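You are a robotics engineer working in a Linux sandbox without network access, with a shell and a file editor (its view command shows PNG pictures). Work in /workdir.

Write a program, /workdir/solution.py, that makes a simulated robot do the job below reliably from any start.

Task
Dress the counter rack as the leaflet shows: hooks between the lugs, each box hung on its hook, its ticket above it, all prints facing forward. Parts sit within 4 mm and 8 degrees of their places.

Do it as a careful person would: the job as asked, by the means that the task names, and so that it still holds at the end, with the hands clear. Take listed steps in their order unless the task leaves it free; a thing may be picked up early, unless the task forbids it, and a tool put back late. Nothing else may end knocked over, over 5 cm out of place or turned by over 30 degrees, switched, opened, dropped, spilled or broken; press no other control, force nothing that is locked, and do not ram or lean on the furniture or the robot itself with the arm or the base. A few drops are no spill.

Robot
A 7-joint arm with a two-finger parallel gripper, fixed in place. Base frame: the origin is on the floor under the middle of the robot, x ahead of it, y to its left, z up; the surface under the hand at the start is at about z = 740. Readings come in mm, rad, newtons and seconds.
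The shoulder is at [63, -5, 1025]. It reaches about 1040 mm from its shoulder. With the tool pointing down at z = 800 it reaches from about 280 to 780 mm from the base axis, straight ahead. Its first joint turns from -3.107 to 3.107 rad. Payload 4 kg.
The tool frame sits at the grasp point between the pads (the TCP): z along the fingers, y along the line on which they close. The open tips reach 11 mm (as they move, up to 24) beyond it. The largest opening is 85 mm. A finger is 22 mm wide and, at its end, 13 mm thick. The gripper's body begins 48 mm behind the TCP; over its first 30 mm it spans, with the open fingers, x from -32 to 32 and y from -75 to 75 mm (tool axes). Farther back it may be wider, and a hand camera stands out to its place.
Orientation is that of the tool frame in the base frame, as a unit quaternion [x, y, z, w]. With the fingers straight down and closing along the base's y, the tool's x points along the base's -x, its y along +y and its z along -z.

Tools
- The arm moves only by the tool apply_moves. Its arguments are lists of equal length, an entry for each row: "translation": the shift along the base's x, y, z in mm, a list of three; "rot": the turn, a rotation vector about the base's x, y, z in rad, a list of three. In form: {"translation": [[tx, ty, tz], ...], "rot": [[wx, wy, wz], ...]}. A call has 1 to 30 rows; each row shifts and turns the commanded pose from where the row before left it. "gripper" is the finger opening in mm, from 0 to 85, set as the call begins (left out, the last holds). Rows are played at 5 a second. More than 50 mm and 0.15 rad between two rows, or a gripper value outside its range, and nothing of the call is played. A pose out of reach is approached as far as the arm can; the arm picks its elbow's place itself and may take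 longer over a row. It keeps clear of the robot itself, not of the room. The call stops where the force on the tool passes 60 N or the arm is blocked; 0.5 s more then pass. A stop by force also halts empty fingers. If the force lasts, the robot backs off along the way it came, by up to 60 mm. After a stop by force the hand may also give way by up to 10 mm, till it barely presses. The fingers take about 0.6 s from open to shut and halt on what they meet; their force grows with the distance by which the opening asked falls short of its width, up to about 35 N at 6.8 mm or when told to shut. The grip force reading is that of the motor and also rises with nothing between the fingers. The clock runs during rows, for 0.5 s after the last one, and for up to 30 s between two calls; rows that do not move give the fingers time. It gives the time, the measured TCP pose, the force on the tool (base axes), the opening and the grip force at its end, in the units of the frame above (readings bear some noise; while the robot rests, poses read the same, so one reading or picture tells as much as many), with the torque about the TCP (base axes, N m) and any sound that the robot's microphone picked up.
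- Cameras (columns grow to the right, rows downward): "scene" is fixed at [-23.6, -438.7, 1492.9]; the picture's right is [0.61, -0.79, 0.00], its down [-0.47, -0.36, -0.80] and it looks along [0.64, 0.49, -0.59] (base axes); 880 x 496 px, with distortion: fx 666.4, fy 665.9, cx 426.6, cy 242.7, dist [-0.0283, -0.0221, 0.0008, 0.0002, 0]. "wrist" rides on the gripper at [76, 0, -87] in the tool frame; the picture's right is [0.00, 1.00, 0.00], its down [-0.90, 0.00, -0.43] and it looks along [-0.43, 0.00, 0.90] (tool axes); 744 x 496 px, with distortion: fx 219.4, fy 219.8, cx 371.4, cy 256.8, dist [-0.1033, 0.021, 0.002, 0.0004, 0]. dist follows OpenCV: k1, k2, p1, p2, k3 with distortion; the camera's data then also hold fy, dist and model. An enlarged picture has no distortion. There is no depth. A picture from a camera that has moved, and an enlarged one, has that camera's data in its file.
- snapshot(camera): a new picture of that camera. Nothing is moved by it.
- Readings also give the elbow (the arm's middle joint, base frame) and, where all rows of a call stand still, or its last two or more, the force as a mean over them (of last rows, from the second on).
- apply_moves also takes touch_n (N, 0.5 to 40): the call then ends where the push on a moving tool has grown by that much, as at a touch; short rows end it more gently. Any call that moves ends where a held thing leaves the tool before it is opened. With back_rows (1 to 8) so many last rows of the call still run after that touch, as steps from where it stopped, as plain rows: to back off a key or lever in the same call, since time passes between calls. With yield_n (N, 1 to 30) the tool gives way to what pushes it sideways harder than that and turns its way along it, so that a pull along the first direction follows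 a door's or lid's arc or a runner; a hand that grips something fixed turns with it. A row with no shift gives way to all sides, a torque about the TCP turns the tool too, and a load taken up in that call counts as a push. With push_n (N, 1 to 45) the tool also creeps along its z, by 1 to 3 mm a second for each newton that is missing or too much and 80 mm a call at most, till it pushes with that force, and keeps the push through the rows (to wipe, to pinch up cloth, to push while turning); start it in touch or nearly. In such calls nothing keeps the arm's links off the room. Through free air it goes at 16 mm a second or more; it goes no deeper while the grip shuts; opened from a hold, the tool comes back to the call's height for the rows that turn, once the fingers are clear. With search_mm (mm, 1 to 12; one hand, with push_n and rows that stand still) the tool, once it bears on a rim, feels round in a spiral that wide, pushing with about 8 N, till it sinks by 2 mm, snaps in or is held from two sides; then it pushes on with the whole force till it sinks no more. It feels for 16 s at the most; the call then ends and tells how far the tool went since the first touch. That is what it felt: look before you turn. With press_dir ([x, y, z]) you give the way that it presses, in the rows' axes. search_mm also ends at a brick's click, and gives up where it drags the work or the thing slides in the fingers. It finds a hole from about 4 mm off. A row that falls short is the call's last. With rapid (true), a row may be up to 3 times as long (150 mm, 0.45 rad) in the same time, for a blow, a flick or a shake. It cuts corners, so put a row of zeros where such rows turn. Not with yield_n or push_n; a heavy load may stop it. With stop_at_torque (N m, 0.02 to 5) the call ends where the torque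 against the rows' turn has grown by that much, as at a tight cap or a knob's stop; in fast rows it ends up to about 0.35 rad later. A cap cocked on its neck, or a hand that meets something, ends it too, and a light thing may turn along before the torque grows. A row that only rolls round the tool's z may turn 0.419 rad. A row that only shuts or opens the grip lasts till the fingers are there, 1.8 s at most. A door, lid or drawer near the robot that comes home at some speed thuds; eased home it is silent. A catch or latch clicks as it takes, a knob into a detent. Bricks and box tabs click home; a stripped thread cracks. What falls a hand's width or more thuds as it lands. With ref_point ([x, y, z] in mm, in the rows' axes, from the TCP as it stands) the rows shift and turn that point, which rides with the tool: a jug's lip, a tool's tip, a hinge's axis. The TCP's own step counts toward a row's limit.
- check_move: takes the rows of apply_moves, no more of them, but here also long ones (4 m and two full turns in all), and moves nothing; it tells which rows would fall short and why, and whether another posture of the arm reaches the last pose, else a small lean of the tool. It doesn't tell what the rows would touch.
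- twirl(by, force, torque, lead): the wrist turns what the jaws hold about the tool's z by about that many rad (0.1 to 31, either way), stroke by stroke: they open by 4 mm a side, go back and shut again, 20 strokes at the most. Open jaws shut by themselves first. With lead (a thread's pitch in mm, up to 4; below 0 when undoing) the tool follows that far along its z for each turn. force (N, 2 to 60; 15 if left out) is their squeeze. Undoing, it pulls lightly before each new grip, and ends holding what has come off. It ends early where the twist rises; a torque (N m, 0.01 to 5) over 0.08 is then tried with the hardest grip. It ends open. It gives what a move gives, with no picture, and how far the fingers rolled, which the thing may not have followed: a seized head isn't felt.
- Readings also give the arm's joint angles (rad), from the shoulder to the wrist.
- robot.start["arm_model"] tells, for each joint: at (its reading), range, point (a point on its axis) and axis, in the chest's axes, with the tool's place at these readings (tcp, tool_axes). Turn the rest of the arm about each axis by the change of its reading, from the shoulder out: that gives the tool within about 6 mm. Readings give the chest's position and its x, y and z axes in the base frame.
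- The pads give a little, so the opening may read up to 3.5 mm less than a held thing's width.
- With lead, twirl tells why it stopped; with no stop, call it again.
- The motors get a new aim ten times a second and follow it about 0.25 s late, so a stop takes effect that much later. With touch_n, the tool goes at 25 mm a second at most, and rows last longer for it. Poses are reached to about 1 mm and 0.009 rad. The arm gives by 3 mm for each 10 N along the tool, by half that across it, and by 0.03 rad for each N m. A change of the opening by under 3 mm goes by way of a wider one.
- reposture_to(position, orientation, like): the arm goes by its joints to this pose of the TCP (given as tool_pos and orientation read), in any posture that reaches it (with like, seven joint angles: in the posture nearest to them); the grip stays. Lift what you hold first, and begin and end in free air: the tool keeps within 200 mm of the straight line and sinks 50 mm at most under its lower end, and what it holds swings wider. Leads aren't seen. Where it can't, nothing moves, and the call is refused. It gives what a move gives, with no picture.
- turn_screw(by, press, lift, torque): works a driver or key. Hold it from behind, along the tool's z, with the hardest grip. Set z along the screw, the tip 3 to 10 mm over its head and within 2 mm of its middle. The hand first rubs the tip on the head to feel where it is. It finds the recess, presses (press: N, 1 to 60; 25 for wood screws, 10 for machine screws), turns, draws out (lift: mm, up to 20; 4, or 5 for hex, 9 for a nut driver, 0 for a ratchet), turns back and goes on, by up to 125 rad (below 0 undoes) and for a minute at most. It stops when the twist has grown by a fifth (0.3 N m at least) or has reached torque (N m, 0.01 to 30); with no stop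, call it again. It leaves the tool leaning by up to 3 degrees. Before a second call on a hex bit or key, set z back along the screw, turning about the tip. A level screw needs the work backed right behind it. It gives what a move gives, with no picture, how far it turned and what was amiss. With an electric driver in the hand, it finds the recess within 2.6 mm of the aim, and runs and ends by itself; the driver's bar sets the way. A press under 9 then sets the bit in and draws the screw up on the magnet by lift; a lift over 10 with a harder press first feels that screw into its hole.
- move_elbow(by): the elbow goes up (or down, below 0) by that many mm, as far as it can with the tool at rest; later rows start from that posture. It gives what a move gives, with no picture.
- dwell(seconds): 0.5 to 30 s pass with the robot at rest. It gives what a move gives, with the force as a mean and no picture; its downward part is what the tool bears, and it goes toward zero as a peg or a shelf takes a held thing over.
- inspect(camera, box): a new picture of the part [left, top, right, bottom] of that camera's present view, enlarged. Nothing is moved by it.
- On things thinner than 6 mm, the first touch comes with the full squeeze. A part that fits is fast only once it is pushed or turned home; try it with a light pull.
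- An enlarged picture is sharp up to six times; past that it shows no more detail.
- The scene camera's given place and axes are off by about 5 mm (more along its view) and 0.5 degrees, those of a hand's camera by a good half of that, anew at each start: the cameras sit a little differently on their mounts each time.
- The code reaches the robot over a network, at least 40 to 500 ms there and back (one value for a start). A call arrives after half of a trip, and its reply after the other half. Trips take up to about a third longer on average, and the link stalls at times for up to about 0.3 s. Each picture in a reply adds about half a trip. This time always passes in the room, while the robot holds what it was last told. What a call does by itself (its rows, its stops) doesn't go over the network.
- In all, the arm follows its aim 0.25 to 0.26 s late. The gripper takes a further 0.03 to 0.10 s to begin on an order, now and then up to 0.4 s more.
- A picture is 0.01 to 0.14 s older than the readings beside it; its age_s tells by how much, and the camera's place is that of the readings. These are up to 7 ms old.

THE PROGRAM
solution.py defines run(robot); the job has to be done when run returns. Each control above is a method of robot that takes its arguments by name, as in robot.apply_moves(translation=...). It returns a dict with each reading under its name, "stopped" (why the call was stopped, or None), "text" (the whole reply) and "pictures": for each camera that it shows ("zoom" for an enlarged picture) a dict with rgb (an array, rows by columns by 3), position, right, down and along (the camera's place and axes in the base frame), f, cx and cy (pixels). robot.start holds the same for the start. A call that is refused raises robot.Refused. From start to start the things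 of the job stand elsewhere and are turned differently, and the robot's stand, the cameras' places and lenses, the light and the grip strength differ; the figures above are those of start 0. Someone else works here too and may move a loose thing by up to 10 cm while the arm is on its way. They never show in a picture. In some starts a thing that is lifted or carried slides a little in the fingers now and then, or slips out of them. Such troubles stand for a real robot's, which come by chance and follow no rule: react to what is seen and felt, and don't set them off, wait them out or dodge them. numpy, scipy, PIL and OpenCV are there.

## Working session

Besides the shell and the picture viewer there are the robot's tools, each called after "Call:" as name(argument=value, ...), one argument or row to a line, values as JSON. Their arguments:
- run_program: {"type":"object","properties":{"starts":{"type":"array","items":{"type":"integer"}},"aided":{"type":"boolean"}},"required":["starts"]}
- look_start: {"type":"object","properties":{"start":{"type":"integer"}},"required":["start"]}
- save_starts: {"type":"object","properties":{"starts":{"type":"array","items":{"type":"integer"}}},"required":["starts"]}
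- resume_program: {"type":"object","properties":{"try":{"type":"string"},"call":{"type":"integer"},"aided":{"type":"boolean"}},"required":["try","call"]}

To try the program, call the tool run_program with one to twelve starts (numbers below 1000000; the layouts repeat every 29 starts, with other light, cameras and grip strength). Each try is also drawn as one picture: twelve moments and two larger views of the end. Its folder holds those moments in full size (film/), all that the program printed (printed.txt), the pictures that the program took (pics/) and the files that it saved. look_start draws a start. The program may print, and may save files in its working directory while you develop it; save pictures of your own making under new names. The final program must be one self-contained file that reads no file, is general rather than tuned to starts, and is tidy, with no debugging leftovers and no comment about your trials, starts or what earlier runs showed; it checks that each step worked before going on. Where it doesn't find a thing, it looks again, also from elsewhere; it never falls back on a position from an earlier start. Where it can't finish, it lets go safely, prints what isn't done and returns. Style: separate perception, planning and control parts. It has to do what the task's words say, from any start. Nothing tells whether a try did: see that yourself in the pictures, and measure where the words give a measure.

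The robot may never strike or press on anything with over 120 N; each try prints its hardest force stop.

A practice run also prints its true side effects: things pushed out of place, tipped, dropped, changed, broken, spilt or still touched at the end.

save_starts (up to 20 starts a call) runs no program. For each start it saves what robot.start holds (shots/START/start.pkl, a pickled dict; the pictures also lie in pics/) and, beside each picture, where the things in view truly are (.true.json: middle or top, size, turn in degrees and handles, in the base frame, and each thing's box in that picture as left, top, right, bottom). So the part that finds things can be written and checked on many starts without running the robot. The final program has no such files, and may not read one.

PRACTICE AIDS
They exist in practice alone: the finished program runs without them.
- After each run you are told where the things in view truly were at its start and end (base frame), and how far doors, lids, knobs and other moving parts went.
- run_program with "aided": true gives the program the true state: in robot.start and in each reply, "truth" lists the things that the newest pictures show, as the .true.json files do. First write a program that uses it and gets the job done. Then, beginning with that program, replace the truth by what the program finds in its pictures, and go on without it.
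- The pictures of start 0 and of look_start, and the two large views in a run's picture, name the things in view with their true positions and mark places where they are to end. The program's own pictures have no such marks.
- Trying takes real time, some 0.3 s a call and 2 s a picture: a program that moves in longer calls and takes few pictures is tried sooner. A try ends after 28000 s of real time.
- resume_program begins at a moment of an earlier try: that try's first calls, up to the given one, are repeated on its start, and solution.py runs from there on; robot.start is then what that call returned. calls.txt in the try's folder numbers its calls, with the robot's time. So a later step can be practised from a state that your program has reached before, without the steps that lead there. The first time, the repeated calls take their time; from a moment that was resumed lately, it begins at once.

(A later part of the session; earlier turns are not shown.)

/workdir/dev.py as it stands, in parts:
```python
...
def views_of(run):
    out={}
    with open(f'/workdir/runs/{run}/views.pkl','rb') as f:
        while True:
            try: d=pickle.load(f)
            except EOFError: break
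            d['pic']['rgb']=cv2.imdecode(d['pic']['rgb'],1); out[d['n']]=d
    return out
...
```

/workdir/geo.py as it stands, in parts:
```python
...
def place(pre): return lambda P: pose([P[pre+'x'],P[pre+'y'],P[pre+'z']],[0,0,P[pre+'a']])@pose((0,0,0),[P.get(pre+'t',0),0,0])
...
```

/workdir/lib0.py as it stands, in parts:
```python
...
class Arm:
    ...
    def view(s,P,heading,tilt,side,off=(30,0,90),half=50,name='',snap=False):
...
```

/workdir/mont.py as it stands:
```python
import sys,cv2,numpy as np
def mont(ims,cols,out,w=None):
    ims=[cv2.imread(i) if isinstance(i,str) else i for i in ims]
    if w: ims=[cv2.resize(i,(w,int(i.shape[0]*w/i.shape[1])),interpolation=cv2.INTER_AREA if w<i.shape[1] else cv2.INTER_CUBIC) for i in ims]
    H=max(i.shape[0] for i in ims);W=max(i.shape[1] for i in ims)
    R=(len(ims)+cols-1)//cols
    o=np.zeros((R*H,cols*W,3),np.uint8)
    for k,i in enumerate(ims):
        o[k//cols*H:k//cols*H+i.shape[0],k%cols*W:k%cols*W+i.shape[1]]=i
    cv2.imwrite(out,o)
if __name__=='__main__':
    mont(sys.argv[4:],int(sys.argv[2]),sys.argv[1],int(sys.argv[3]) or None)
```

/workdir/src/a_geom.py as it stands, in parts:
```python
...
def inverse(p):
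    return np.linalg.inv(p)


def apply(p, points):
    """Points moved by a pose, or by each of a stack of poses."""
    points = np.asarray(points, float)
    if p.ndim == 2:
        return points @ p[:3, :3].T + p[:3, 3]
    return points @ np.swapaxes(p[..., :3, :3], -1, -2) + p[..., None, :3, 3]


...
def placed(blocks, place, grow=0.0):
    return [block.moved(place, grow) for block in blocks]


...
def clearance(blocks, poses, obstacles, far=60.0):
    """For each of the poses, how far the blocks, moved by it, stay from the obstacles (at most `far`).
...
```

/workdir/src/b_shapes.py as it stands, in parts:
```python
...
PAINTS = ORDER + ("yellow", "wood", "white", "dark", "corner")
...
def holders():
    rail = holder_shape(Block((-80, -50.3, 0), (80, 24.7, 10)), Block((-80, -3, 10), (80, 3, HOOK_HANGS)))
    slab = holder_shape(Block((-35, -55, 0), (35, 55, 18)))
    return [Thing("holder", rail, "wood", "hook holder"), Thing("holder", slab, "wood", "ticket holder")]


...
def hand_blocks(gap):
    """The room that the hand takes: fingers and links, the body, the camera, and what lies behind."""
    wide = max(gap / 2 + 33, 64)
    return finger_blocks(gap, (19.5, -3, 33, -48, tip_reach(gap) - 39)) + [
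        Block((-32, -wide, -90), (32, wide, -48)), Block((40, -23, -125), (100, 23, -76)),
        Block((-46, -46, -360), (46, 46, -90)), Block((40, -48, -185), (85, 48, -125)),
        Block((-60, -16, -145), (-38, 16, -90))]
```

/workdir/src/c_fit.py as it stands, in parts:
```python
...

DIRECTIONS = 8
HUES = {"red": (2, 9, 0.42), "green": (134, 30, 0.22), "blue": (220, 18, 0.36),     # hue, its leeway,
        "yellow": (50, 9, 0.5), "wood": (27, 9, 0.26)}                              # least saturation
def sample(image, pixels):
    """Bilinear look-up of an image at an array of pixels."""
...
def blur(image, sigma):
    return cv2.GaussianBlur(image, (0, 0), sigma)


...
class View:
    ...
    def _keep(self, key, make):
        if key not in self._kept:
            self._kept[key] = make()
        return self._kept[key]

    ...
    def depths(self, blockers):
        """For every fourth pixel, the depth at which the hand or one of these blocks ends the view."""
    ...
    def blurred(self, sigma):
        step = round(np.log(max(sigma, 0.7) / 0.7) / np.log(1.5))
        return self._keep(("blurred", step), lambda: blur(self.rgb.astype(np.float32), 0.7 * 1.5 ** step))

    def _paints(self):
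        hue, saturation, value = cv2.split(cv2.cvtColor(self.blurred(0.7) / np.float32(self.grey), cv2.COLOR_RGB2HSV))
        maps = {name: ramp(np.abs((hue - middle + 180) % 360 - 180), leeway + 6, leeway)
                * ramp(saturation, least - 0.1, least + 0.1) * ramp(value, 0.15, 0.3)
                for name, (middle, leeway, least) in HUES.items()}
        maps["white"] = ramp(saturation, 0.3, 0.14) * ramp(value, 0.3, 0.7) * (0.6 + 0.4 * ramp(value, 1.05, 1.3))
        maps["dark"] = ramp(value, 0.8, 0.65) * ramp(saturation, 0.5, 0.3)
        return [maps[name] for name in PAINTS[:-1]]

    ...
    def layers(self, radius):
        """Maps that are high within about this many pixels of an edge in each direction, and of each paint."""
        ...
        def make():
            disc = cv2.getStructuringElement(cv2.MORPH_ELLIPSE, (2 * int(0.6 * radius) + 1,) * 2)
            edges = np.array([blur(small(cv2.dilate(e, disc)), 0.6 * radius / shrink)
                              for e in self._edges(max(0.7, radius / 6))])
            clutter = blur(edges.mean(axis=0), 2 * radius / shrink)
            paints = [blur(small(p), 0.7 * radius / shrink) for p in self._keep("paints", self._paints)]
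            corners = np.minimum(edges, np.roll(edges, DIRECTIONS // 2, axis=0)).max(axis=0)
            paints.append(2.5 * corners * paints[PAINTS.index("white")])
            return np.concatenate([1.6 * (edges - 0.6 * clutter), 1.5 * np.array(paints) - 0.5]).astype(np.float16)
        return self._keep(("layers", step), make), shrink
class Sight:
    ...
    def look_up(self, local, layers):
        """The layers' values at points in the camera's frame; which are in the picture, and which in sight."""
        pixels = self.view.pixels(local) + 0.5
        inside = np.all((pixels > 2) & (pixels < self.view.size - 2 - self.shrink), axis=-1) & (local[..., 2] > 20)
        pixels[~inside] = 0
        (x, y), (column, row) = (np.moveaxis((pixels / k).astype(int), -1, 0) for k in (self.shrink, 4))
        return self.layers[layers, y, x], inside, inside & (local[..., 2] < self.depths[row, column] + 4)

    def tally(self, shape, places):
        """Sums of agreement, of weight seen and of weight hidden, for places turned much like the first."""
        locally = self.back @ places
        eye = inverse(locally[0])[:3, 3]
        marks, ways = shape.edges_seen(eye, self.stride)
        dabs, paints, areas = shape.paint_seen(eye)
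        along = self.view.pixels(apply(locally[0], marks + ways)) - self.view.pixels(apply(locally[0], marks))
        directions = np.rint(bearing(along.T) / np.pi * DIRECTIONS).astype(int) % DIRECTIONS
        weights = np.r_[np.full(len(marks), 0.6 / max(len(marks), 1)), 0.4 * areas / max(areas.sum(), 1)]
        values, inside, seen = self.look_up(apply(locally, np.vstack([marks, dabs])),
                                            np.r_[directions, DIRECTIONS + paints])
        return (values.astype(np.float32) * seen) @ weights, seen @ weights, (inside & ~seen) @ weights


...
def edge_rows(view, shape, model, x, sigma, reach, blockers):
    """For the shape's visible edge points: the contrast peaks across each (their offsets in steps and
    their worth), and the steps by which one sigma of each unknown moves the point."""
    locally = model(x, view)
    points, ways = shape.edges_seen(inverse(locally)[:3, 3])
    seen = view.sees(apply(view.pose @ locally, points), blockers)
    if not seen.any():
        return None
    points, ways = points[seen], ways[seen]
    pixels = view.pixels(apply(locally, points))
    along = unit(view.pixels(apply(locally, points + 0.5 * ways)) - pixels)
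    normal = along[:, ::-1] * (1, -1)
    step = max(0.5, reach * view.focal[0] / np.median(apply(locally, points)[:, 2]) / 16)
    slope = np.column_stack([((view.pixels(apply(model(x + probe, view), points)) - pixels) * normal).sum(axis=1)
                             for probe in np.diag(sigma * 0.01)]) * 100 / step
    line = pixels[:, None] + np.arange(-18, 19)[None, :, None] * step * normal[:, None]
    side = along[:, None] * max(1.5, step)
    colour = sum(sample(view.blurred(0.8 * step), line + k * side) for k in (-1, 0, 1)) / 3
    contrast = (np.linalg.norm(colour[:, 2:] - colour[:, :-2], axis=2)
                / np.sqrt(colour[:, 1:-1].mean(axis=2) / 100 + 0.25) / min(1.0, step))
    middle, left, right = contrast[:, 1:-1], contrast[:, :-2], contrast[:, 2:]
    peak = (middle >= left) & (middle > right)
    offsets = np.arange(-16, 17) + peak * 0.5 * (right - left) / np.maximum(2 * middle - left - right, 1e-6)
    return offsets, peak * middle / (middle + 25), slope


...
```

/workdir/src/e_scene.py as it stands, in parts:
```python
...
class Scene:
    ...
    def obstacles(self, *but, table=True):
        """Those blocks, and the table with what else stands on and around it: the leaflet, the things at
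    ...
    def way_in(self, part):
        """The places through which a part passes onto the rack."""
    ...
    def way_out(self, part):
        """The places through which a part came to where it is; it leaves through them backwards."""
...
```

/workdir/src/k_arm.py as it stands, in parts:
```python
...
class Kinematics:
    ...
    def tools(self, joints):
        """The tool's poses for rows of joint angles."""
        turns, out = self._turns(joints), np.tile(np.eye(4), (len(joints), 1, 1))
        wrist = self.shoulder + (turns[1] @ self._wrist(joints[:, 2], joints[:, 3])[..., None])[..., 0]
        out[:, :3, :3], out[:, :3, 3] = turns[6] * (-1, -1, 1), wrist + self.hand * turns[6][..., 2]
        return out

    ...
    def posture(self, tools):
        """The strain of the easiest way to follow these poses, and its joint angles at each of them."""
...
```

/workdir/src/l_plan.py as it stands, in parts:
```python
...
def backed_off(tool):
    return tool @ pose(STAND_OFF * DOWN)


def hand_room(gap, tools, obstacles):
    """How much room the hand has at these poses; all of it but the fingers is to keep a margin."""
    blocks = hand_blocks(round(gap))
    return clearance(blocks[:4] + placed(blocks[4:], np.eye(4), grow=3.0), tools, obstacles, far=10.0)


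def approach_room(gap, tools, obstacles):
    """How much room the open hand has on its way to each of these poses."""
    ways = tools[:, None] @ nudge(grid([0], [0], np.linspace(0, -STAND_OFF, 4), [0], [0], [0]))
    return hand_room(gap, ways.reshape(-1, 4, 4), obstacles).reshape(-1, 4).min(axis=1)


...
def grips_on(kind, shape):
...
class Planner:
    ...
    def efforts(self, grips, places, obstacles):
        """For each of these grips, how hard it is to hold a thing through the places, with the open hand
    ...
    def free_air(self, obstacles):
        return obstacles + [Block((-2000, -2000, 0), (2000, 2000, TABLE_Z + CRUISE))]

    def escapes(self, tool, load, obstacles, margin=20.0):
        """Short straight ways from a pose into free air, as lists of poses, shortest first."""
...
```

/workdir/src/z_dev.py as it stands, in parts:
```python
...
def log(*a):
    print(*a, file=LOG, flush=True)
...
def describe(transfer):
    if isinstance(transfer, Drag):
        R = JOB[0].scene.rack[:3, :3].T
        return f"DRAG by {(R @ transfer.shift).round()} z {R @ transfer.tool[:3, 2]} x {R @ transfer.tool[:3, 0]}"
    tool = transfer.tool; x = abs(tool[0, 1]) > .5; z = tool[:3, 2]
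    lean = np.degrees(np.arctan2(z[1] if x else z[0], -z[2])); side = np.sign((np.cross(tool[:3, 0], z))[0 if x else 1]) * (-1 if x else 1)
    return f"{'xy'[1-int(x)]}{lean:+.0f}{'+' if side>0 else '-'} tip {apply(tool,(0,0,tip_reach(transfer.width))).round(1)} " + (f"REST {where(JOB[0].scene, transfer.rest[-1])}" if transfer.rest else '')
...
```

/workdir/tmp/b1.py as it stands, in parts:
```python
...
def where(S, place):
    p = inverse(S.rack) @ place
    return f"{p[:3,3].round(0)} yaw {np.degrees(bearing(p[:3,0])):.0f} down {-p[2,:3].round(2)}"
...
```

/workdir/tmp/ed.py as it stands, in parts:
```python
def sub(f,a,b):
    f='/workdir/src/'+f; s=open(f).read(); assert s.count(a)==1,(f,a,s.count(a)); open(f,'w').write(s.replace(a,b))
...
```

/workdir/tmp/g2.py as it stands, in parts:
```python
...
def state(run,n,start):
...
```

View /workdir/runs/028_start42/film.png

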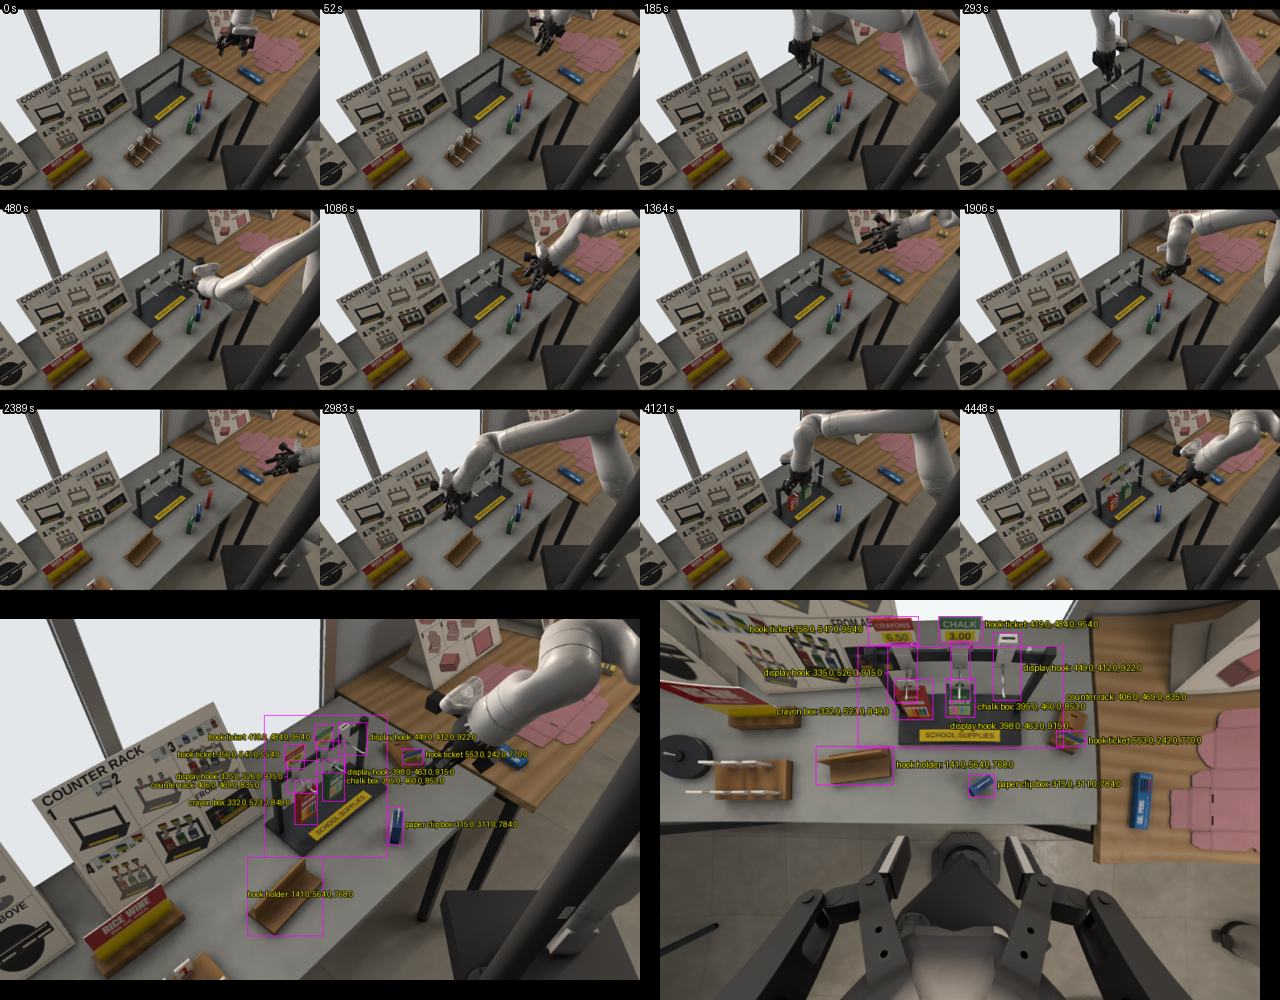

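```bash
cd /workdir; awk '/PART blue ticket \[214/,/PART red ticket/' runs/028_start37/log.txt | grep -v "picture\|fit .* \(box\|holder\|hook\)\|fit \(red\|green\)\|tint" | cut -c1-175 | grep -v "^      swing\|^    fit blue ticket pics \[[0-9]*, " | head -120
```

```text
PART blue ticket [214.   1.  19.] yaw -18 down [ 0.   -0.04 -1.  ] x+68+ tip [-0.  -3.2 21.3] 
      move t=656.3 at [  76.3 -113.8  302.2] miss [0.2 0.3 0.1] 0.002 F [0.9 1.3 0.2] gap 68.0  
      move t=669.0 at [187.5 -82.9  70.6] miss [-0.5 -0.5 -0.4] 0.005 F [ 0.4  0.  -0.5] gap 68.0  
      grip t=671.6 at [187.3 -82.9  71.5] miss [0. 0. 0.] 0.000 F [ 0.5 -0.5 -0.5] gap 70.0 70.0 
    fit blue ticket pics [48] score 0.81 sup 0.86 moved [ 0.3  0.1 -0.6] [ 0.3 -0.2 -0.3] 
      move t=677.9 at [190.9 -65.7  62.3] miss [ 0.6  1.5 -0.8] 0.004 F [ 0.2 -0.7  0.3] gap 70.0  
      move t=681.4 at [206.4 -20.3  45.9] miss [ 0.4  0.2 -0.1] 0.003 F [-0.1 -0.1 -0.1] gap 70.0 {'touch_n': 4.0} 
    fit blue ticket pics [49] score 0.78 sup 0.83 moved [ 0.5 -0.2 -0.4] [-0.1 -0.1  0.6] 
      move t=687.1 at [208.3 -20.4  45.3] miss [-0.4 -0.8 -0.4] 0.004 F [ 0.5  0.1 -0.1] gap 70.0 {'touch_n': 4.0} 
      grip t=689.5 at [208.4 -20.5  45.6] miss [0. 0. 0.] 0.000 F [-0.1  0.  -0.3] gap 53.8 0 
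      grip t=691.8 at [208.4 -20.5  45.6] miss [0. 0. 0.] 0.000 F [ 0.  -0.5 -1. ] gap 53.3 0 
      move t=694.1 at [208.4 -20.8  69.3] miss [-0.2  0.2 -0.3] 0.001 F [-0.3  0.1  0. ] gap 53.4  
    held blue ticket pics [50] score 0.75 sup 0.64 moved [-0.1  1.3 -0. ] [-0.1  1.2 -0.6] 
    held blue ticket pics [50] score 0.74 sup 0.64 moved [-0.1  1.3 -0. ] [-0.1  1.2 -0.7] 
      LOST t=706.3 at [208.6 -20.3 220.4] miss [0. 0. 0.] 0.000 F [ 0.4  0.1 -0.2] gap 0.0  stopped in row 6: the held thing left the tool; the commanded pose is now the measu
TROUBLE a part slipped from the fingers
      grip t=717.1 at [  -1.4 -277.9  331.3] miss [0. 0. 0.] 0.000 F [ 0.5 -0.5  0.5] gap 85.0 85 
  RACK again 0.94 0.94 [-0.1 -0.2 -0. ] [-0.  -0.  -0.1] 
  JUDGE blue ticket not there
SEEK blue ticket False [(0.43, '[232.   1.  19.] yaw -11 down [ 0.    0.01 -1.  ]'), (0.35, '[224.  35.  19.] yaw 158 down [-0.01 -0.   -1.  ]'), (0.3, '[224.  36.  19.] yaw -
      move t=843.0 at [ 246.1 -170.2  185.3] miss [-0.2  0.5  0.7] 0.003 F [0.5 0.1 0. ] gap 85.0  
SEEK blue ticket True []
SEEK blue ticket True [(0.85, '[231.  -5.  21.] yaw -19 down [-0.05  1.    0.08]'), (0.57, '[231.  -6.  21.] yaw 162 down [ 0.   -1.    0.04]'), (0.51, '[238.  15.  20.] yaw 1
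      move t=876.8 at [ 246.4 -170.1  230.7] miss [-0.3 -0.4  0.3] 0.000 F [-0.1 -0.2 -0.3] gap 85.0  
      move t=914.5 at [ 246.2 -171.4  180.6] miss [ 0.1  1.2 -0.1] 0.006 F [-0.6  0.3 -0.4] gap 85.0  
PART blue ticket [232.  -5.  20.] yaw -18 down [-0.  1.  0.] x+101+ tip [-0.  -1.  19.8] 
      move t=950.2 at [ 246.3 -172.   225.4] miss [-0.5  0.2 -0.6] 0.003 F [0.1 0.7 0.4] gap 85.0  
      move t=960.9 at [232.8  -1.8 109.1] miss [ 0.3 -1.1  0.4] 0.004 F [ 0.6 -0.4  0.8] gap 85.0  
      grip t=964.0 at [232.8  -2.4 109.1] miss [0. 0. 0.] 0.000 F [-0.2  0.4 -0.5] gap 70.5 70.0 
    fit blue ticket pics [63] score 0.78 sup 0.73 moved [ 0.6  0.  -0.3] [ 0. -0.  0.] 
      move t=970.7 at [233.3   0.2  88. ] miss [ 0.3  0.6 -1.1] 0.003 F [-0.6  0.7 -0.5] gap 70.5  
      move t=974.2 at [237.4   9.   40.7] miss [-0.8  0.2  0.7] 0.006 F [-0.2  0.7  0.3] gap 70.5 {'touch_n': 4.0} 
    fit blue ticket pics [64] score 0.78 sup 0.82 moved [-0.2  1.7 -1. ] [ 4.3 -0.2 -0.3] 
      move t=981.0 at [235.4   8.   39.5] miss [ 0.7 -0.1  0. ] 0.005 F [-0.2  0.  -0.1] gap 70.5 {'touch_n': 4.0} 
      grip t=983.5 at [235.6   7.9  39.5] miss [0. 0. 0.] 0.000 F [ 0.8 -0.7 -0.5] gap 60.4 60.0 
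      move t=986.1 at [236.    7.7  39.1] miss [ 0.1 -0.3  4.6] 0.002 F [-0.7  0.3  1.4] gap 60.4 {'touch_n': 4.0} stopped in row 5: the force on the tool changed by as much a
      grip t=988.7 at [236.2   8.1  40.5] miss [0. 0. 0.] 0.000 F [ 0.7 -0.5  1.7] gap 54.2 0 
      grip t=991.2 at [236.2   8.1  40.5] miss [0. 0. 0.] 0.000 F [ 1.  -1.2  3.4] gap 54.2 0 
      move t=993.3 at [235.6   7.8  54.6] miss [ 0.2  0.6 -0.9] 0.003 F [-0.1 -1.  -0.6] gap 54.2  
    held blue ticket pics [65] score 0.72 sup 0.59 moved [0.7 1.2 0.8] [ 1.7 -0.3 -0.4] 
    held blue ticket pics [65] score 0.71 sup 0.57 moved [0.6 0.9 1. ] [ 2.  -0.3 -0.5] 
TROUBLE no free route
      move t=1004.5 at [235.    7.7 175.1] miss [0.4 0.6 0.3] 0.002 F [-0.4  1.  -0.5] gap 54.2  
      move t=1016.4 at [ 238.7 -198.2   66.6] miss [ 0.1  0.2 -0.4] 0.006 F [ 0.1 -0.2  0.5] gap 54.2  
      move t=1021.0 at [ 238.4 -197.9   25.6] miss [0.5 0.2 5.6] 0.005 F [-0.5  0.6  1.2] gap 54.2 {'touch_n': 4.0} stopped in row 16: the force on the tool changed by as much
      grip t=1023.5 at [ 238.4 -197.9   25.7] miss [0. 0. 0.] 0.000 F [0.4 0.  0.1] gap 70.8 70.0 
      move t=1026.1 at [ 230.4 -189.8   94.9] miss [-0.2 -0.3  0.2] 0.002 F [ 0.5  0.  -0.1] gap 70.8  
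      move t=1028.5 at [ 230.5 -189.8  169.9] miss [-0.1  0.   0. ] 0.003 F [ 0.7 -0.8  0.6] gap 70.8  
      grip t=1040.5 at [  -1.3 -277.5  331.2] miss [0. 0. 0.] 0.000 F [-0.5 -0.2  0.2] gap 85.3 85 
  RACK again 0.95 0.94 [-0.1 -0.  -0. ] [-0. -0. -0.] 
SEEK blue ticket False []
SEEK blue ticket True [(0.9, '[ 228. -189.    2.] yaw -135 down [-0.01  1.   -0.02]'), (0.62, '[ 228. -189.    3.] yaw 45 down [-0.02 -1.    0.03]'), (0.52, '[ 243. -204.    1
      move t=1138.4 at [ 111.1 -256.   192.7] miss [-0.   0.3 -0.1] 0.001 F [-0.3 -0.2 -0.4] gap 85.3  
PART blue ticket [ 228. -188.    1.] yaw -135 down [-0.  1. -0.] x+90+ tip [ 0.  1. 20.] 
      move t=1205.2 at [ 241.3 -202.6   89.3] miss [ 0.2  0.3 -0.7] 0.002 F [-0.5 -0.4 -0.4] gap 85.3  
      grip t=1207.6 at [ 241.5 -202.6   89.8] miss [0. 0. 0.] 0.000 F [ 0.4  0.6 -0.9] gap 70.4 70.0 
    fit blue ticket pics [74] score 0.81 sup 0.76 moved [ 0.5 -0.  -1. ] [-0.  -0.2 -0. ] 
      move t=1215.3 at [ 240.5 -203.3   70.4] miss [-0.7  0.9  0.4] 0.003 F [-0.2  0.6 -0.4] gap 70.4  
      move t=1218.9 at [ 241.5 -201.5   19.4] miss [-0.1 -1.  -0.6] 0.006 F [-0.4  0.  -0.7] gap 70.4 {'touch_n': 4.0} 
    fit blue ticket pics [75] score 0.77 sup 0.76 moved [ 0.1 -0.   0.2] [-0.   0.4  0. ] 
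      move t=1224.7 at [ 240.5 -200.9   20.1] miss [ 1.2 -0.9  0.1] 0.003 F [ 0.3 -0.6  0.2] gap 70.4 {'touch_n': 4.0} 
      grip t=1227.1 at [ 240.8 -201.4   20. ] miss [0. 0. 0.] 0.000 F [ 0.6 -0.6  0. ] gap 60.6 60.0 
      move t=1229.7 at [ 240.  -202.3   18.7] miss [0.6 0.4 3.7] 0.003 F [-0.9  0.8  0.1] gap 60.6 {'touch_n': 4.0} stopped in row 5: the force on the tool changed by as much 
      grip t=1232.3 at [ 240.1 -202.    20.3] miss [0. 0. 0.] 0.000 F [ 0.4 -0.9  1.9] gap 53.8 0 
      grip t=1234.5 at [ 240.  -202.1   20.3] miss [0. 0. 0.] 0.000 F [-0.6 -0.5  2. ] gap 53.8 0 
      move t=1236.2 at [ 240.3 -202.1   34.8] miss [-0.2 -0.1 -0.5] 0.002 F [-0.1 -0.8 -0.7] gap 53.8  
    held blue ticket pics [76] score 0.77 sup 0.76 moved [ 0.9  1.1 -0.8] [ 0.1 -0.2  0. ] 
      LOST t=1243.6 at [ 241.7 -202.5  180.9] miss [0. 0. 0.] 0.000 F [0.  0.8 3.3] gap 0.0  stopped in row 7: the held thing left the tool; the commanded pose is now the meas
TROUBLE a part slipped from the fingers
      grip t=1255.4 at [  -1.2 -277.6  331.2] miss [0. 0. 0.] 0.000 F [-0.3  0.   0.1] gap 85.1 85 
  RACK again 0.94 0.95 [-0.1 -0.2 -0. ] [-0.  -0.  -0.1] 
SEEK blue ticket False []
SEEK blue ticket True [(0.9, '[ 219. -183.    2.] yaw -136 down [-0.01  1.   -0.03]'), (0.61, '[ 220. -184.    2.] yaw 45 down [ 0.01 -1.   -0.02]'), (0.54, '[ 235. -199.    2
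      move t=1342.0 at [ 104.5 -253.5  192.5] miss [-0.5  0.2 -0.5] 0.008 F [0.2 1.  0.3] gap 85.1  
PART blue ticket [ 220. -183.    1.] yaw -135 down [ 0.  1. -0.] x+90+ tip [ 0.  1. 20.] 
      move t=1398.3 at [ 234.  -198.    89.3] miss [-0.3  0.1 -0.7] 0.002 F [ 0.   0.1 -0.1] gap 85.1  
      grip t=1400.8 at [ 233.4 -197.2   90.3] miss [0. 0. 0.] 0.000 F [-0.4 -0.4  0.2] gap 70.5 70.0 
    fit blue ticket pics [85] score 0.75 sup 0.73 moved [ 0.8 -0.  -0.3] [-0.  -0.3 -0. ] 
      move t=1406.5 at [ 233.8 -198.2   68.8] miss [-0.7 -0.3 -1.2] 0.007 F [ 0.6  1.2 -0.1] gap 70.5  
      move t=1409.9 at [ 233.3 -197.9   20.9] miss [-0.1 -0.1  0.9] 0.005 F [-0.2  1.  -0.1] gap 70.5 {'touch_n': 4.0} 
    fit blue ticket pics [86] score 0.78 sup 0.77 moved [-0.   0.  -0.4] [0.  0.4 0. ] 
      move t=1416.0 at [ 232.7 -197.    20.1] miss [ 0.5 -0.5  0.1] 0.003 F [ 0.3  0.4 -0.4] gap 70.5 {'touch_n': 4.0} 
      grip t=1418.4 at [ 232.9 -197.6   20.1] miss [0. 0. 0.] 0.000 F [ 0.  -0.1 -0.5] gap 60.3 60.0 
      move t=1420.6 at [ 232.6 -198.2   19.2] miss [-0.2  0.4  4.2] 0.004 F [-0.5 -0.3  0.4] gap 60.3 {'touch_n': 4.0} stopped in row 4: the force on the tool changed by as mu
      grip t=1423.2 at [ 232.6 -197.8   20.5] miss [0. 0. 0.] 0.000 F [-0.1 -1.7  2.1] gap 54.0 0 
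      grip t=1425.4 at [ 232.6 -197.9   20.5] miss [0. 0. 0.] 0.000 F [ 0.2 -1.5  3.1] gap 54.0 0 
      move t=1427.2 at [ 232.  -198.5   34.6] miss [ 0.   0.8 -0.9] 0.002 F [-0.1  0.  -0.4] gap 54.0  
    held blue ticket pics [87] score 0.76 sup 0.76 moved [ 0.9  0.5 -0.6] [-0.1 -0.1  0.1] 
      move t=1435.2 at [ 231.4 -198.   259.2] miss [ 0.9  0.2 -0.4] 0.000 F [-0.1  1.3 -0.4] gap 54.0  
      LOST t=1438.0 at [ 268.5 -142.7  214.3] miss [0. 0. 0.] 0.000 F [-0.2  0.4 -0.2] gap 0.3  the held thing left the tool; the commanded pose is now the measured one heard:
TROUBLE a part slipped from the fingers
      grip t=1449.3 at [  -1.4 -277.9  331.2] miss [0. 0. 0.] 0.000 F [-0.8  0.2  0. ] gap 85.2 85 
  RACK again 0.95 0.96 [-0.1 -0.1 -0. ] [-0.  -0.   0.1] 
SEEK blue ticket False []
SEEK blue ticket True [(0.94, '[ 218. -164.    0.] yaw -119 down [-0.01 -1.   -0.02]'), (0.78, '[ 187. -147.    2.] yaw 62 down [ 0.   -1.    0.08]'), (0.65, '[ 218. -164.   -
      move t=1535.5 at [ 100.3 -237.   190.3] miss [-0.   0.2 -0.8] 0.003 F [ 0.5 -1.  -0.2] gap 85.2  
PART blue ticket [ 218. -164.    1.] yaw -119 down [ 0. -1.  0.] x-135+ tip [ 0.   7.1 12.9] REST [  14. -200.   34.] yaw -90 down [-0.    0.37  0.93]
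      move t=1597.2 at [ 261.1 -188.8   72. ] miss [0.8 0.4 0.2] 0.006 F [ 0.  -0.7  0.6] gap 85.2  
      grip t=1599.7 at [ 261.1 -188.9   72.2] miss [0. 0. 0.] 0.000 F [0.1 0.1 0.5] gap 70.2 70.0 
    fit blue ticket pics [96] score 0.82 sup 0.89 moved [ 0.5 -0.   0.5] [-0.   0.8  0. ] 
      move t=1605.5 at [ 249.7 -181.7   58. ] miss [-0.2 -0.4  0.3] 0.005 F [-0.4  0.1 -0.5] gap 70.2  
      move t=1609.0 at [ 218.3 -164.    23. ] miss [ 0.5 -0.7  0.7] 0.004 F [-0.7  0.4  0.1] gap 70.2 {'touch_n': 4.0} 
    fit blue ticket pics [97] score 0.59 sup 0.96 moved [ 0.2 -0.  -0.1] [ 0.  -0.7 -0. ] 
      move t=1615.2 at [ 218.5 -165.9   22.6] miss [-0.8  0.3  0.3] 0.005 F [ 0.   0.1 -0.1] gap 70.2 {'touch_n': 4.0} 
      grip t=1617.6 at [ 218.4 -165.7   22.3] miss [0. 0. 0.] 0.000 F [ 0.7 -0.5 -0.3] gap 60.6 60.0 
      move t=1620.0 at [ 218.2 -164.8   21.1] miss [ 0.2 -0.2  3.8] 0.005 F [ 0.2 -0.3  0.8] gap 60.6 {'touch_n': 4.0} stopped in row 5: the force on the tool changed by as mu
      grip t=1622.4 at [ 218.9 -165.    22.1] miss [0. 0. 0.] 0.000 F [-1.1 -0.3  2.9] gap 54.1 0 
      grip t=1624.5 at [ 218.9 -165.    22.1] miss [0. 0. 0.] 0.000 F [-0.4  0.3  1.5] gap 54.1 0 
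      move t=1626.3 at [ 218.5 -165.2   36.5] miss [ 0.1  0.4 -0.6] 0.004 F [0.4 0.7 0.2] gap 54.1  
    held blue ticket pics [98] score 0.57 sup 0.96 moved [0.8 0.1 1.3] [-0.1 -0.3 -0.1] 
TROUBLE no free route
      move t=1633.7 at [ 217.5 -165.3  170.6] miss [ 0.7  0.8 -0.5] 0.003 F [0.3 0.7 0. ] gap 54.1  
      move t=1638.5 at [ 253.7 -212.4   65.4] miss [ 1.6 -0.2 -0.6] 0.003 F [-0.2  0.3  0.1] gap 54.1  
      move t=1643.3 at [ 254.5 -213.7   22.1] miss [0.1 0.2 3.1] 0.004 F [-0.2  0.3  0.4] gap 54.1 {'touch_n': 4.0} stopped in row 16: the force on the tool changed by as much
      grip t=1645.7 at [ 254.5 -213.7   22.1] miss [0. 0. 0.] 0.000 F [ 0.5  0.4 -0.6] gap 71.1 70.0 
      move t=1648.3 at [ 290.5 -249.7   71.1] miss [-1.2 -0.2 -0.3] 0.002 F [ 0.4  0.4 -0.1] gap 71.1  
      move t=1650.6 at [ 290.4 -248.5  175.7] miss [ 0.9 -0.8 -0.4] 0.002 F [ 0.4 -0.3  0.7] gap 71.1  
      grip t=1659.4 at [  -1.3 -277.9  330.8] miss [0. 0. 0.] 0.000 F [0.2 0.7 0.7] gap 85.2 85 
  RACK again 0.95 0.94 [ 0.1 -0.1 -0. ] [-0.  -0.  -0.1] 
SEEK blue ticket False []
```

```bash
cd /workdir; cat tmp/g2.py tmp/p1.py; ps aux --sort=-rss | head -5 | cut -c1-150
```

```text
import sys; sys.path.insert(0,'/workdir')
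from dev import *; load(globals(),'n')
from tmp.p1 import describe
log=print
def show(thing,views,fit,place,tag='fit'): print('   ',thing.name,f'{fit.score:.2f} {fit.support:.2f}',where(S,fit.place))
def where(S, place):
    p = inverse(S.rack) @ place
    return f"{p[:3,3].round(0)} yaw {np.degrees(bearing(p[:3,0])):.0f} down {-p[2,:3].round(2)}"
def state(run,n,start):
    K=Kinematics(pickle.load(open(f'shots/{start}/start.pkl','rb')))
    V=views_of(run); d=V[n]
    S=Scene(); S.rack=S.table=d['rack']
    for t in S.things:
        t.place=d['places'][t.name]
        if t in S.parts and t.place is not None and apart(t.place,S.goal(t))[0]<25: t.done=True
    L=Lookout.__new__(Lookout); L.scene=S
    return S,L,V,Planner(K,S)
if __name__=='__main__':
    S,L,V,P=state('023_start21',76,21); part=S.tickets[0]
    views=[mkview(V[n]) for n in range(72,78)]
    t0=time.time()
    fits=L._search(part,part.fallen,views,S.rack @ pose((0, -HANGS_AHEAD, TAB_LEVEL)), (-120, 120, -25, 25),5.0)
    print([(round(float(f.score),2),where(S,f.place)) for f in fits],time.time()-t0)
    f=L._leaning_fit(part,views+[mkview(V[n]) for n in (70,71)],fits[0].place)
    print([t for t in V[70]['truth'] if 'ticket' in t['name']], apply(f.place,(0,0,11)))
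    part.place=f.place; tr=P.transfer(part); print(describe(tr.tool),apply(tr.tool,(0,0,tip_reach(54))),tr.rest and where(S,tr.rest[-1]))
    S,L,V,P=state('023_start0',129,0); part=S.tickets[0]
    for ns in ((91,92),(125,126),(129,130)):
        views=[mkview(V[n]) for n in ns]; print(ns)
        fits=L._search(part,part.fallen,views,pose([*apply(S.rack,(292,55,0))[:2],740]),(-24,24,-24,24),4.0)
        for f in fits[:3]: L._leaning_fit(part,views,f.place); print()
# grip families and planning on true layouts
import sys; sys.path.insert(0,'/workdir')
from dev import *; load(globals(),'l')
C=pickle.load(open('tmp/calib.pkl','rb')); K=Kinematics(pickle.load(open('shots/0/start.pkl','rb')))
NAME={'red box':'crayon box','green box':'chalk box','blue box':'paper clip box'}
def truth_scene(rack,T):
    S=Scene(); S.rack=S.table=rack
    def uniq(name):
        o=[]
        for t in T:
            if t['name']==name and all(np.linalg.norm(np.subtract(t['centre'],u['centre']))>10 for u in o): o.append(t)
        return o
    for b in S.boxes:
        t=uniq(NAME[b.name]); h=BOX_SIZES[b.paint][2]
        if t: b.place=tpose(t[0],(0,0,(h+26)/2-26))
    for h,t in zip(S.hooks,uniq('display hook')): h.place=tpose(t,(0,31.8,8.5))
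    for h,t in zip(S.tickets,uniq('hook ticket')): h.place=tpose(t,(0,0,-11))
    for t in uniq('hook holder'): S.holders[0].place=tpose(t,(0,12.8,-28))
    for t in uniq('ticket holder'): S.holders[1].place=tpose(t,(0,0,-9))
    return S
def describe(tool):
    x=abs(tool[0,1])>.5; z=tool[:3,2]
    lean=np.degrees(np.arctan2(z[1] if x else z[0],-z[2])); side=np.sign((np.cross(tool[:3,0],z))[0 if x else 1])*(-1 if x else 1)
    return f"{'xy'[1-int(x)]}{lean:+.0f}{'+' if side>0 else '-'}"
if __name__=='__main__':
  S=Scene()
  for p in (S.hooks[0],S.boxes[0],S.tickets[0]):
    t0=time.time(); F=grips_on(p.kind,p.shape); print(p.kind,len(F),sum(len(f.tools) for f in F),f'{time.time()-t0:.1f}s')
  R=pickle.load(open('tmp/racks.pkl','rb'))
  for s in eval(sys.argv[1]):
    T=sum([json.load(open(f))['things'] for f in glob.glob(f'shots/{s}/pics/*.true.json')],[])
    S=truth_scene(R[s],T); P=Planner(K,S); row=[]; t0=time.time()
    for p in S.parts:
        if p.place is not None:
            try:
                tr=P.transfer(p); row.append(describe(tr.tool)+('R' if tr.rest else ''))
                if len(sys.argv)>2: print(p.name,apply(tr.tool,(0,0,tip_reach(tr.width))))
            except Trouble as e: row.append('FAIL')
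        else: row.append('?')
        p.place=S.goal(p); p.done=True
    print(s,*row,f'{time.time()-t0:.0f}s',flush=True)
USER       PID %CPU %MEM    VSZ   RSS TTY      STAT START   TIME COMMAND
root         1  0.9  0.3  67580 13328 ?        S<Ll 16:36   2:21 /process_api --firecracker-init --addr 0.0.0.0:2024 --max-ws-buffer-size 32768 --bloc
agent    26171  0.0  0.1   7112  4212 ?        R    20:55   0:00 ps aux --sort=-rss
agent    26173  0.0  0.0   7696  3352 ?        S    20:55   0:00 cut -c1-150
```

```bash
cd /workdir; sed -i 's/^def show(thing,views,fit,place,tag=.fit.): .*/CUR=[None]\ndef show(thing,views,fit,place,tag="fit"): print("   ",thing.name,f"{fit.score:.2f} {fit.support:.2f}",where(CUR[0],fit.place))/; s/^    L=Lookout.__new__(Lookout); L.scene=S$/    L=Lookout.__new__(Lookout); L.scene=S; CUR[0]=S/' tmp/g2.py; python3 -m tmp.m1
```

```text
import 96 MB peak 94 now 0s
state 177 MB peak 109 now 1s
rack 341 MB peak 342 now 8s
search red box 443 MB peak 443 now 15s
    red box 0.82 0.83 [ 194. -192.   88.] yaw 9 down [ 0. -0. -1.]
fit 477 MB peak 477 now 17s
search hook holder 477 MB peak 477 now 31s
    hook holder 0.59 0.88 [-254. -134.    0.] yaw -17 down [-0. -0. -1.]
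fit 477 MB peak 477 now 32s
search ticket holder 477 MB peak 477 now 38s
    ticket holder 0.55 0.93 [268.  51.   0.] yaw -171 down [ 0. -0. -1.]
fit 477 MB peak 477 now 39s
('blurred', 0) 4.4
paints 10.4
('layers', 3) 5.9
rays 0.5
('layers', 0) 11.9
('blurred', 1) 4.4
('layers', 5) 1.4
('layers', 4) 2.9
('layers', 2) 11.9
('layers', 1) 11.9
fallen hook 480 MB peak 477 now 122s
del 480 MB peak 428 now 122sTraceback (most recent call last):
  File "<frozen runpy>", line 203, in _run_module_as_main
  File "<frozen runpy>", line 88, in _run_code
  File "/workdir/tmp/m1.py", line 18, in <module>
    if not b.done: P.transfer(b); rss('transfer')
                   ~~~~~~~~~~^^^
  File "/workdir/src/l_plan.py", line 157, in transfer
    obstacles, way_out, way_in = self.scene.obstacles(part), self.scene.way_out(part), self.scene.way_in(part)
                                                                                       ~~~~~~~~~~~~~~~~~^^^^^^
  File "/workdir/src/e_scene.py", line 75, in way_in
    places = [pose(apply(hook, point) + HOLE_MIDDLE * DOWN, self.rack[:3, :3]) for point in prong]
                   ~~~~~^^^^^^^^^^^^^
  File "/workdir/src/a_geom.py", line 46, in apply
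    if p.ndim == 2:
       ^^^^^^
AttributeError: 'NoneType' object has no attribute 'ndim'
```

```bash
cd /workdir; cat tmp/ed.py; cat > tmp/e1.py <<'E'
from tmp.ed import *
f='src/c_fit.py'
sub(f,'''        step = round(np.log(max(sigma, 0.7) / 0.7) / np.log(1.5))
        return self._keep(("blurred", step), lambda: blur(self.rgb.astype(np.float32), 0.7 * 1.5 ** step))
''','''        return blur(self.rgb.astype(np.float32), max(sigma, 0.7))
''')
sub(f,'''        return [maps[name] for name in PAINTS[:-1]]''','''        return np.float16([maps[name] for name in PAINTS[:-1]])''')
sub(f,'''for p in self._keep("paints", self._paints)]''','''for p in np.float32(self._keep("paints", self._paints))]''')
sub(f,'''            return np.concatenate([1.6 * (edges - 0.6 * clutter), 1.5 * np.array(paints) - 0.5]).astype(np.float16)''',
'''            values = np.concatenate([1.6 * (edges - 0.6 * clutter), 1.5 * np.array(paints) - 0.5])
            return np.clip(np.rint(values * LEVELS), -127, 127).astype(np.int8)''')
sub(f,'''        return self.layers[layers, y, x], inside, inside & (local[..., 2] < self.depths[row, column] + 4)''',
'''        values = self.layers[layers, y, x] / np.float32(LEVELS)
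        return values, inside, inside & (local[..., 2] < self.depths[row, column] + 4)''')
sub(f,'''(values.astype(np.float32) * seen)''','''(values * seen)''')
sub(f,'''DIRECTIONS = 8
''','''DIRECTIONS, LEVELS = 8, 60       # the edge directions told apart, and the steps to which maps are kept
''')
sub(f,'''    colour = sum(sample(view.blurred(0.8 * step), line + k * side) for k in (-1, 0, 1)) / 3''',
'''    colour = sample(view.blurred(0.8 * step), np.array([line - side, line, line + side])).mean(axis=0)''')
E
cp -r src src_028; python3 -m tmp.e1; sed -i '/^S,L,V,P=state(.027_start59/,$d; s/^t=S.hooks.*//' tmp/m1.py; python3 -m tmp.m1
```

```text
def sub(f,a,b):
    f='/workdir/src/'+f; s=open(f).read(); assert s.count(a)==1,(f,a,s.count(a)); open(f,'w').write(s.replace(a,b))
def cut(f,a,z,b):
    f='/workdir/src/'+f; s=open(f).read(); assert s.count(a)==1,(f,a,s.count(a)); i=s.index(a); j=len(s) if z is None else s.index(z,i+1); open(f,'w').write(s[:i]+b+s[j:])
import 96 MB peak 94 now 0s
state 175 MB peak 109 now 1s
rack 341 MB peak 341 now 9s
search red box 442 MB peak 442 now 17s
    red box 0.82 0.83 [ 194. -192.   88.] yaw 9 down [ 0. -0. -1.]
fit 476 MB peak 477 now 19s
search hook holder 476 MB peak 477 now 42s
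    hook holder 0.59 0.88 [-254. -134.    0.] yaw -17 down [-0. -0. -1.]
fit 476 MB peak 477 now 43s
search ticket holder 476 MB peak 477 now 52s
    ticket holder 0.55 0.93 [268.  51.   0.] yaw -171 down [ 0. -0. -1.]
fit 476 MB peak 477 now 53s
('blurred', 0) 4.4
paints 10.4
('layers', 3) 5.9
rays 0.5
('layers', 0) 11.9
('blurred', 1) 4.4
('layers', 5) 1.4
('layers', 4) 2.9
('layers', 2) 11.9
('layers', 1) 11.9
del 476 MB peak 427 now 53sTraceback (most recent call last):
  File "<frozen runpy>", line 203, in _run_module_as_main
  File "<frozen runpy>", line 88, in _run_code
  File "/workdir/tmp/e1.py", line 3, in <module>
    sub(f,'''        step = round(np.log(max(sigma, 0.7) / 0.7) / np.log(1.5))
    ~~~^^^^^^^^^^^^^^^^^^^^^^^^^^^^^^^^^^^^^^^^^^^^^^^^^^^^^^^^^^^^^^^^^^^^^^^
            return self._keep(("blurred", step), lambda: blur(self.rgb.astype(np.float32), 0.7 * 1.5 ** step))
            ^^^^^^^^^^^^^^^^^^^^^^^^^^^^^^^^^^^^^^^^^^^^^^^^^^^^^^^^^^^^^^^^^^^^^^^^^^^^^^^^^^^^^^^^^^^^^^^^^^
    ''','''        return blur(self.rgb.astype(np.float32), max(sigma, 0.7))
    ^^^^^^^^^^^^^^^^^^^^^^^^^^^^^^^^^^^^^^^^^^^^^^^^^^^^^^^^^^^^^^^^^^^^^^^^
    ''')
    ^^^^
  File "/workdir/tmp/ed.py", line 2, in sub
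    f='/workdir/src/'+f; s=open(f).read(); assert s.count(a)==1,(f,a,s.count(a)); open(f,'w').write(s.replace(a,b))
                           ~~~~^^^
FileNotFoundError: [Errno 2] No such file or directory: '/workdir/src/src/c_fit.py'
```

```bash
cd /workdir; sed -i "s#^f='src/c_fit.py'#f='c_fit.py'#" tmp/e1.py; python3 -m tmp.e1; python3 -m tmp.m1 2>&1 | tail -22
```

```text
import 96 MB peak 94 now 0s
state 177 MB peak 110 now 1s
rack 276 MB peak 277 now 10s
search red box 339 MB peak 260 now 19s
    red box 0.82 0.83 [ 194. -192.   88.] yaw 10 down [ 0. -0. -1.]
fit 339 MB peak 337 now 21s
search hook holder 339 MB peak 337 now 42s
    hook holder 0.59 0.88 [-254. -134.    0.] yaw -17 down [-0. -0. -1.]
fit 339 MB peak 337 now 43s
search ticket holder 339 MB peak 337 now 51s
    ticket holder 0.55 0.94 [268.  51.   0.] yaw -171 down [ 0. -0. -1.]
fit 339 MB peak 337 now 52s
paints 5.2
('layers', 3) 2.9
rays 0.5
('layers', 0) 5.9
('layers', 5) 0.7
('layers', 4) 1.4
('layers', 2) 5.9
('layers', 1) 5.9
del 339 MB peak 244 now 52s
```

```bash
cd /workdir; cat > tmp/g5.py <<'E'
from tmp.g2 import *
S,L,V,P=state('028_start37',65,8); K=P.kinematics
part=S.tickets[2]; d=V[65]; hand=d['hand']; tool=d['tool']
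print(where(S,tool), where(S,S.hooks[2].place))
load=hand_blocks(54)+placed(part.shape.blocks,hand); obst=S.obstacles()
goals=[p@inverse(hand) for p in S.way_in(part)]; goals+=[backed_off(goals[-1])]
print('posture goals',K.posture(goals)[0],K.posture(goals)[1][0])
ins=P.escapes(goals[0],load,obst); outs=P.escapes(tool,load,obst)
for l,w in ins: 
    s,q=K.posture(w[::-1]+goals[1:]); print('in',round(l),[apply(inverse(S.rack),p[:3,3]).round() for p in w],s,q[0])
for l,w in outs: print('out',round(l),[apply(inverse(S.rack),p[:3,3]).round() for p in w],K.posture(w)[1][-1])
q0=K.posture([tool])[1][0]
for l,w in ins[:2]:
    s,q=K.posture(w[::-1]+goals[1:])
    for l2,w2 in outs[:6]:
        line=np.linspace(K.posture(w2)[1][-1],q[0],40); c=clearance(load,K.tools(line),P.free_air(obst)); print(c.min().round(),c.argmin(),end=' | ')
    print()
E
python3 -m tmp.g5
```

```text
[236.   8.  54.] yaw 72 down [-0.27 -0.    0.96] [ 91.  -0. 185.] yaw 0 down [-0.   -0.04 -1.  ]
posture goals 0.31446808445078517 [-1.71  1.29 -0.7   2.1   0.69 -1.5   0.61]
in 45 [array([ 91., -23., 241.]), array([ 91., -23., 286.])] 0.31446808445078517 [-1.69  1.14 -0.7   2.14  0.61 -1.48  0.54]
in 72 [array([ 91., -23., 241.]), array([ 85., -49., 286.])] 0.31446808445078517 [-1.72  1.15 -0.7   2.22  0.63 -1.53  0.58]
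in 90 [array([ 91., -23., 241.]), array([ 91., -23., 331.])] 0.31446808445078517 [-1.69  1.   -0.7   2.16  0.54 -1.43  0.45]
in 135 [array([ 91., -23., 241.]), array([ 91., -23., 376.])] 0.31446808445078517 [-1.68  0.85 -0.7   2.16  0.48 -1.36  0.35]
in 144 [array([ 91., -23., 241.]), array([ 79., -75., 331.])] 0.5221754912579113 [-1.49  0.87 -0.35  2.33  0.53 -1.71  0.25]
in 216 [array([ 91., -23., 241.]), array([  73., -102.,  376.])] 0.7325540667566482 [-1.51  0.7  -0.35  2.42  0.5  -1.67  0.18]
out 120 [array([236.,   8.,  54.]), array([236.,   8., 174.])] [-1.21  0.89  0.    0.94 -0.03  1.05  0.12]
out 165 [array([236.,   8.,  54.]), array([236.,   8., 219.])] [-1.21  0.86  0.    0.84 -0.03  1.16  0.12]
out 210 [array([236.,   8.,  54.]), array([236.,   8., 264.])] [-1.21  0.85  0.    0.72 -0.03  1.3   0.11]
out 216 [array([236.,   8.,  54.]), array([203., -67., 189.])] [-1.21  0.67  0.    1.31 -0.04  0.88  0.13]
out 288 [array([236.,   8.,  54.]), array([193., -92., 234.])] [-1.21  0.57  0.    1.35 -0.03  0.95  0.13]
out 360 [array([236.,   8.,  54.]), array([ 182., -116.,  279.])] [-1.21  0.47  0.    1.36 -0.03  1.03  0.12]
-93.0 18 | -77.0 19 | -64.0 20 | -70.0 18 | -49.0 19 | -30.0 21 | 
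-103.0 18 | -89.0 19 | -76.0 21 | -80.0 18 | -59.0 19 | -41.0 21 | 
```

```bash
cd /workdir; cat > tmp/g6.py <<'E'
from tmp.g2 import *
S,L,V,P=state('028_start37',48,8); K=P.kinematics
part=S.tickets[2]; obst=S.obstacles(part); print(where(S,part.place), where(S,S.holders[1].place))
for g in grips_on(part.kind,part.shape):
    if not describe(g.tools[0]).endswith('+') and abs(float(describe(g.tools[0])[1:-1]))>50 or abs(float(describe(g.tools[0])[1:-1]))>91: continue
    a=P.efforts(g,S.way_out(part),obst); b=P.efforts(g,S.way_in(part),obst)
    ok=np.isfinite(a+b)
    print(describe(g.tools[0]),len(a),np.isfinite(a).sum(),np.isfinite(b).sum(),ok.sum(), (g.costs+a+b).min().round(2), 'reach', np.round(K.posture([part.place@g.tools[0]])[0],2), hand_room(54,part.place@g.tools,obst).max().round(1),approach_room(62,part.place@g.tools,obst).max().round(1))
E
python3 -m tmp.g6; python3 - <<'E'
import sys; sys.path.insert(0,'/workdir')
from dev import *
V=views_of('028_start37'); mont([V[n]['pic']['rgb'][:,:,::-1].copy() for n in (48,50,63,64)],2,'/workdir/tmp/m.jpg',640)
E
```

```text
[214.   1.  19.] yaw -18 down [ 0.   -0.04 -1.  ] [225.  36.  -0.] yaw -18 down [-0.  0. -1.]
x-90+ 75 0 0 0 inf reach inf -96.1 -97.3
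x-79+ 81 0 0 0 inf reach inf -99.2 -164.0
x-68+ 91 0 0 0 inf reach inf -84.0 -144.6
x-56+ 103 0 0 0 inf reach inf -55.9 -109.8
x-45+ 118 0 0 0 inf reach inf -15.8 -61.0
x-45- 118 0 0 0 inf reach inf -15.8 -61.0
x-34+ 130 0 0 0 inf reach inf 10.0 -0.1
x-34- 130 0 0 0 inf reach inf 10.0 -0.1
x-23+ 140 0 0 0 inf reach inf 10.0 10.0
x-23- 140 0 0 0 inf reach inf 10.0 10.0
x-11+ 141 0 0 0 inf reach inf -4.5 -4.5
x-11- 141 0 0 0 inf reach inf -4.5 -4.5
x+0+ 141 0 141 0 inf reach 0.0 -9.7 -9.7
x+0- 141 0 141 0 inf reach 0.53 -9.7 -9.7
x+11+ 141 0 141 0 inf reach 0.0 -9.7 -9.7
x+11- 141 0 141 0 inf reach 0.25 -9.7 -9.7
x+23+ 140 0 140 0 inf reach 0.0 -9.7 -9.7
x+23- 140 0 140 0 inf reach 0.06 -9.7 -9.7
x+34+ 130 0 130 0 inf reach 0.09 -9.7 -9.7
x+34- 130 0 130 0 inf reach 0.09 -9.7 -9.7
x+45+ 118 0 118 0 inf reach 0.0 -5.7 -9.7
x+45- 118 0 118 0 inf reach 0.06 -5.7 -9.7
x+56+ 103 0 103 0 inf reach 0.0 -4.0 -3.8
x+68+ 91 5 91 5 2.88 reach 0.0 1.0 1.4
x+79+ 81 0 81 0 inf reach 0.0 -0.4 -0.4
x+90+ 75 0 75 0 inf reach 0.06 -24.4 -27.1
```

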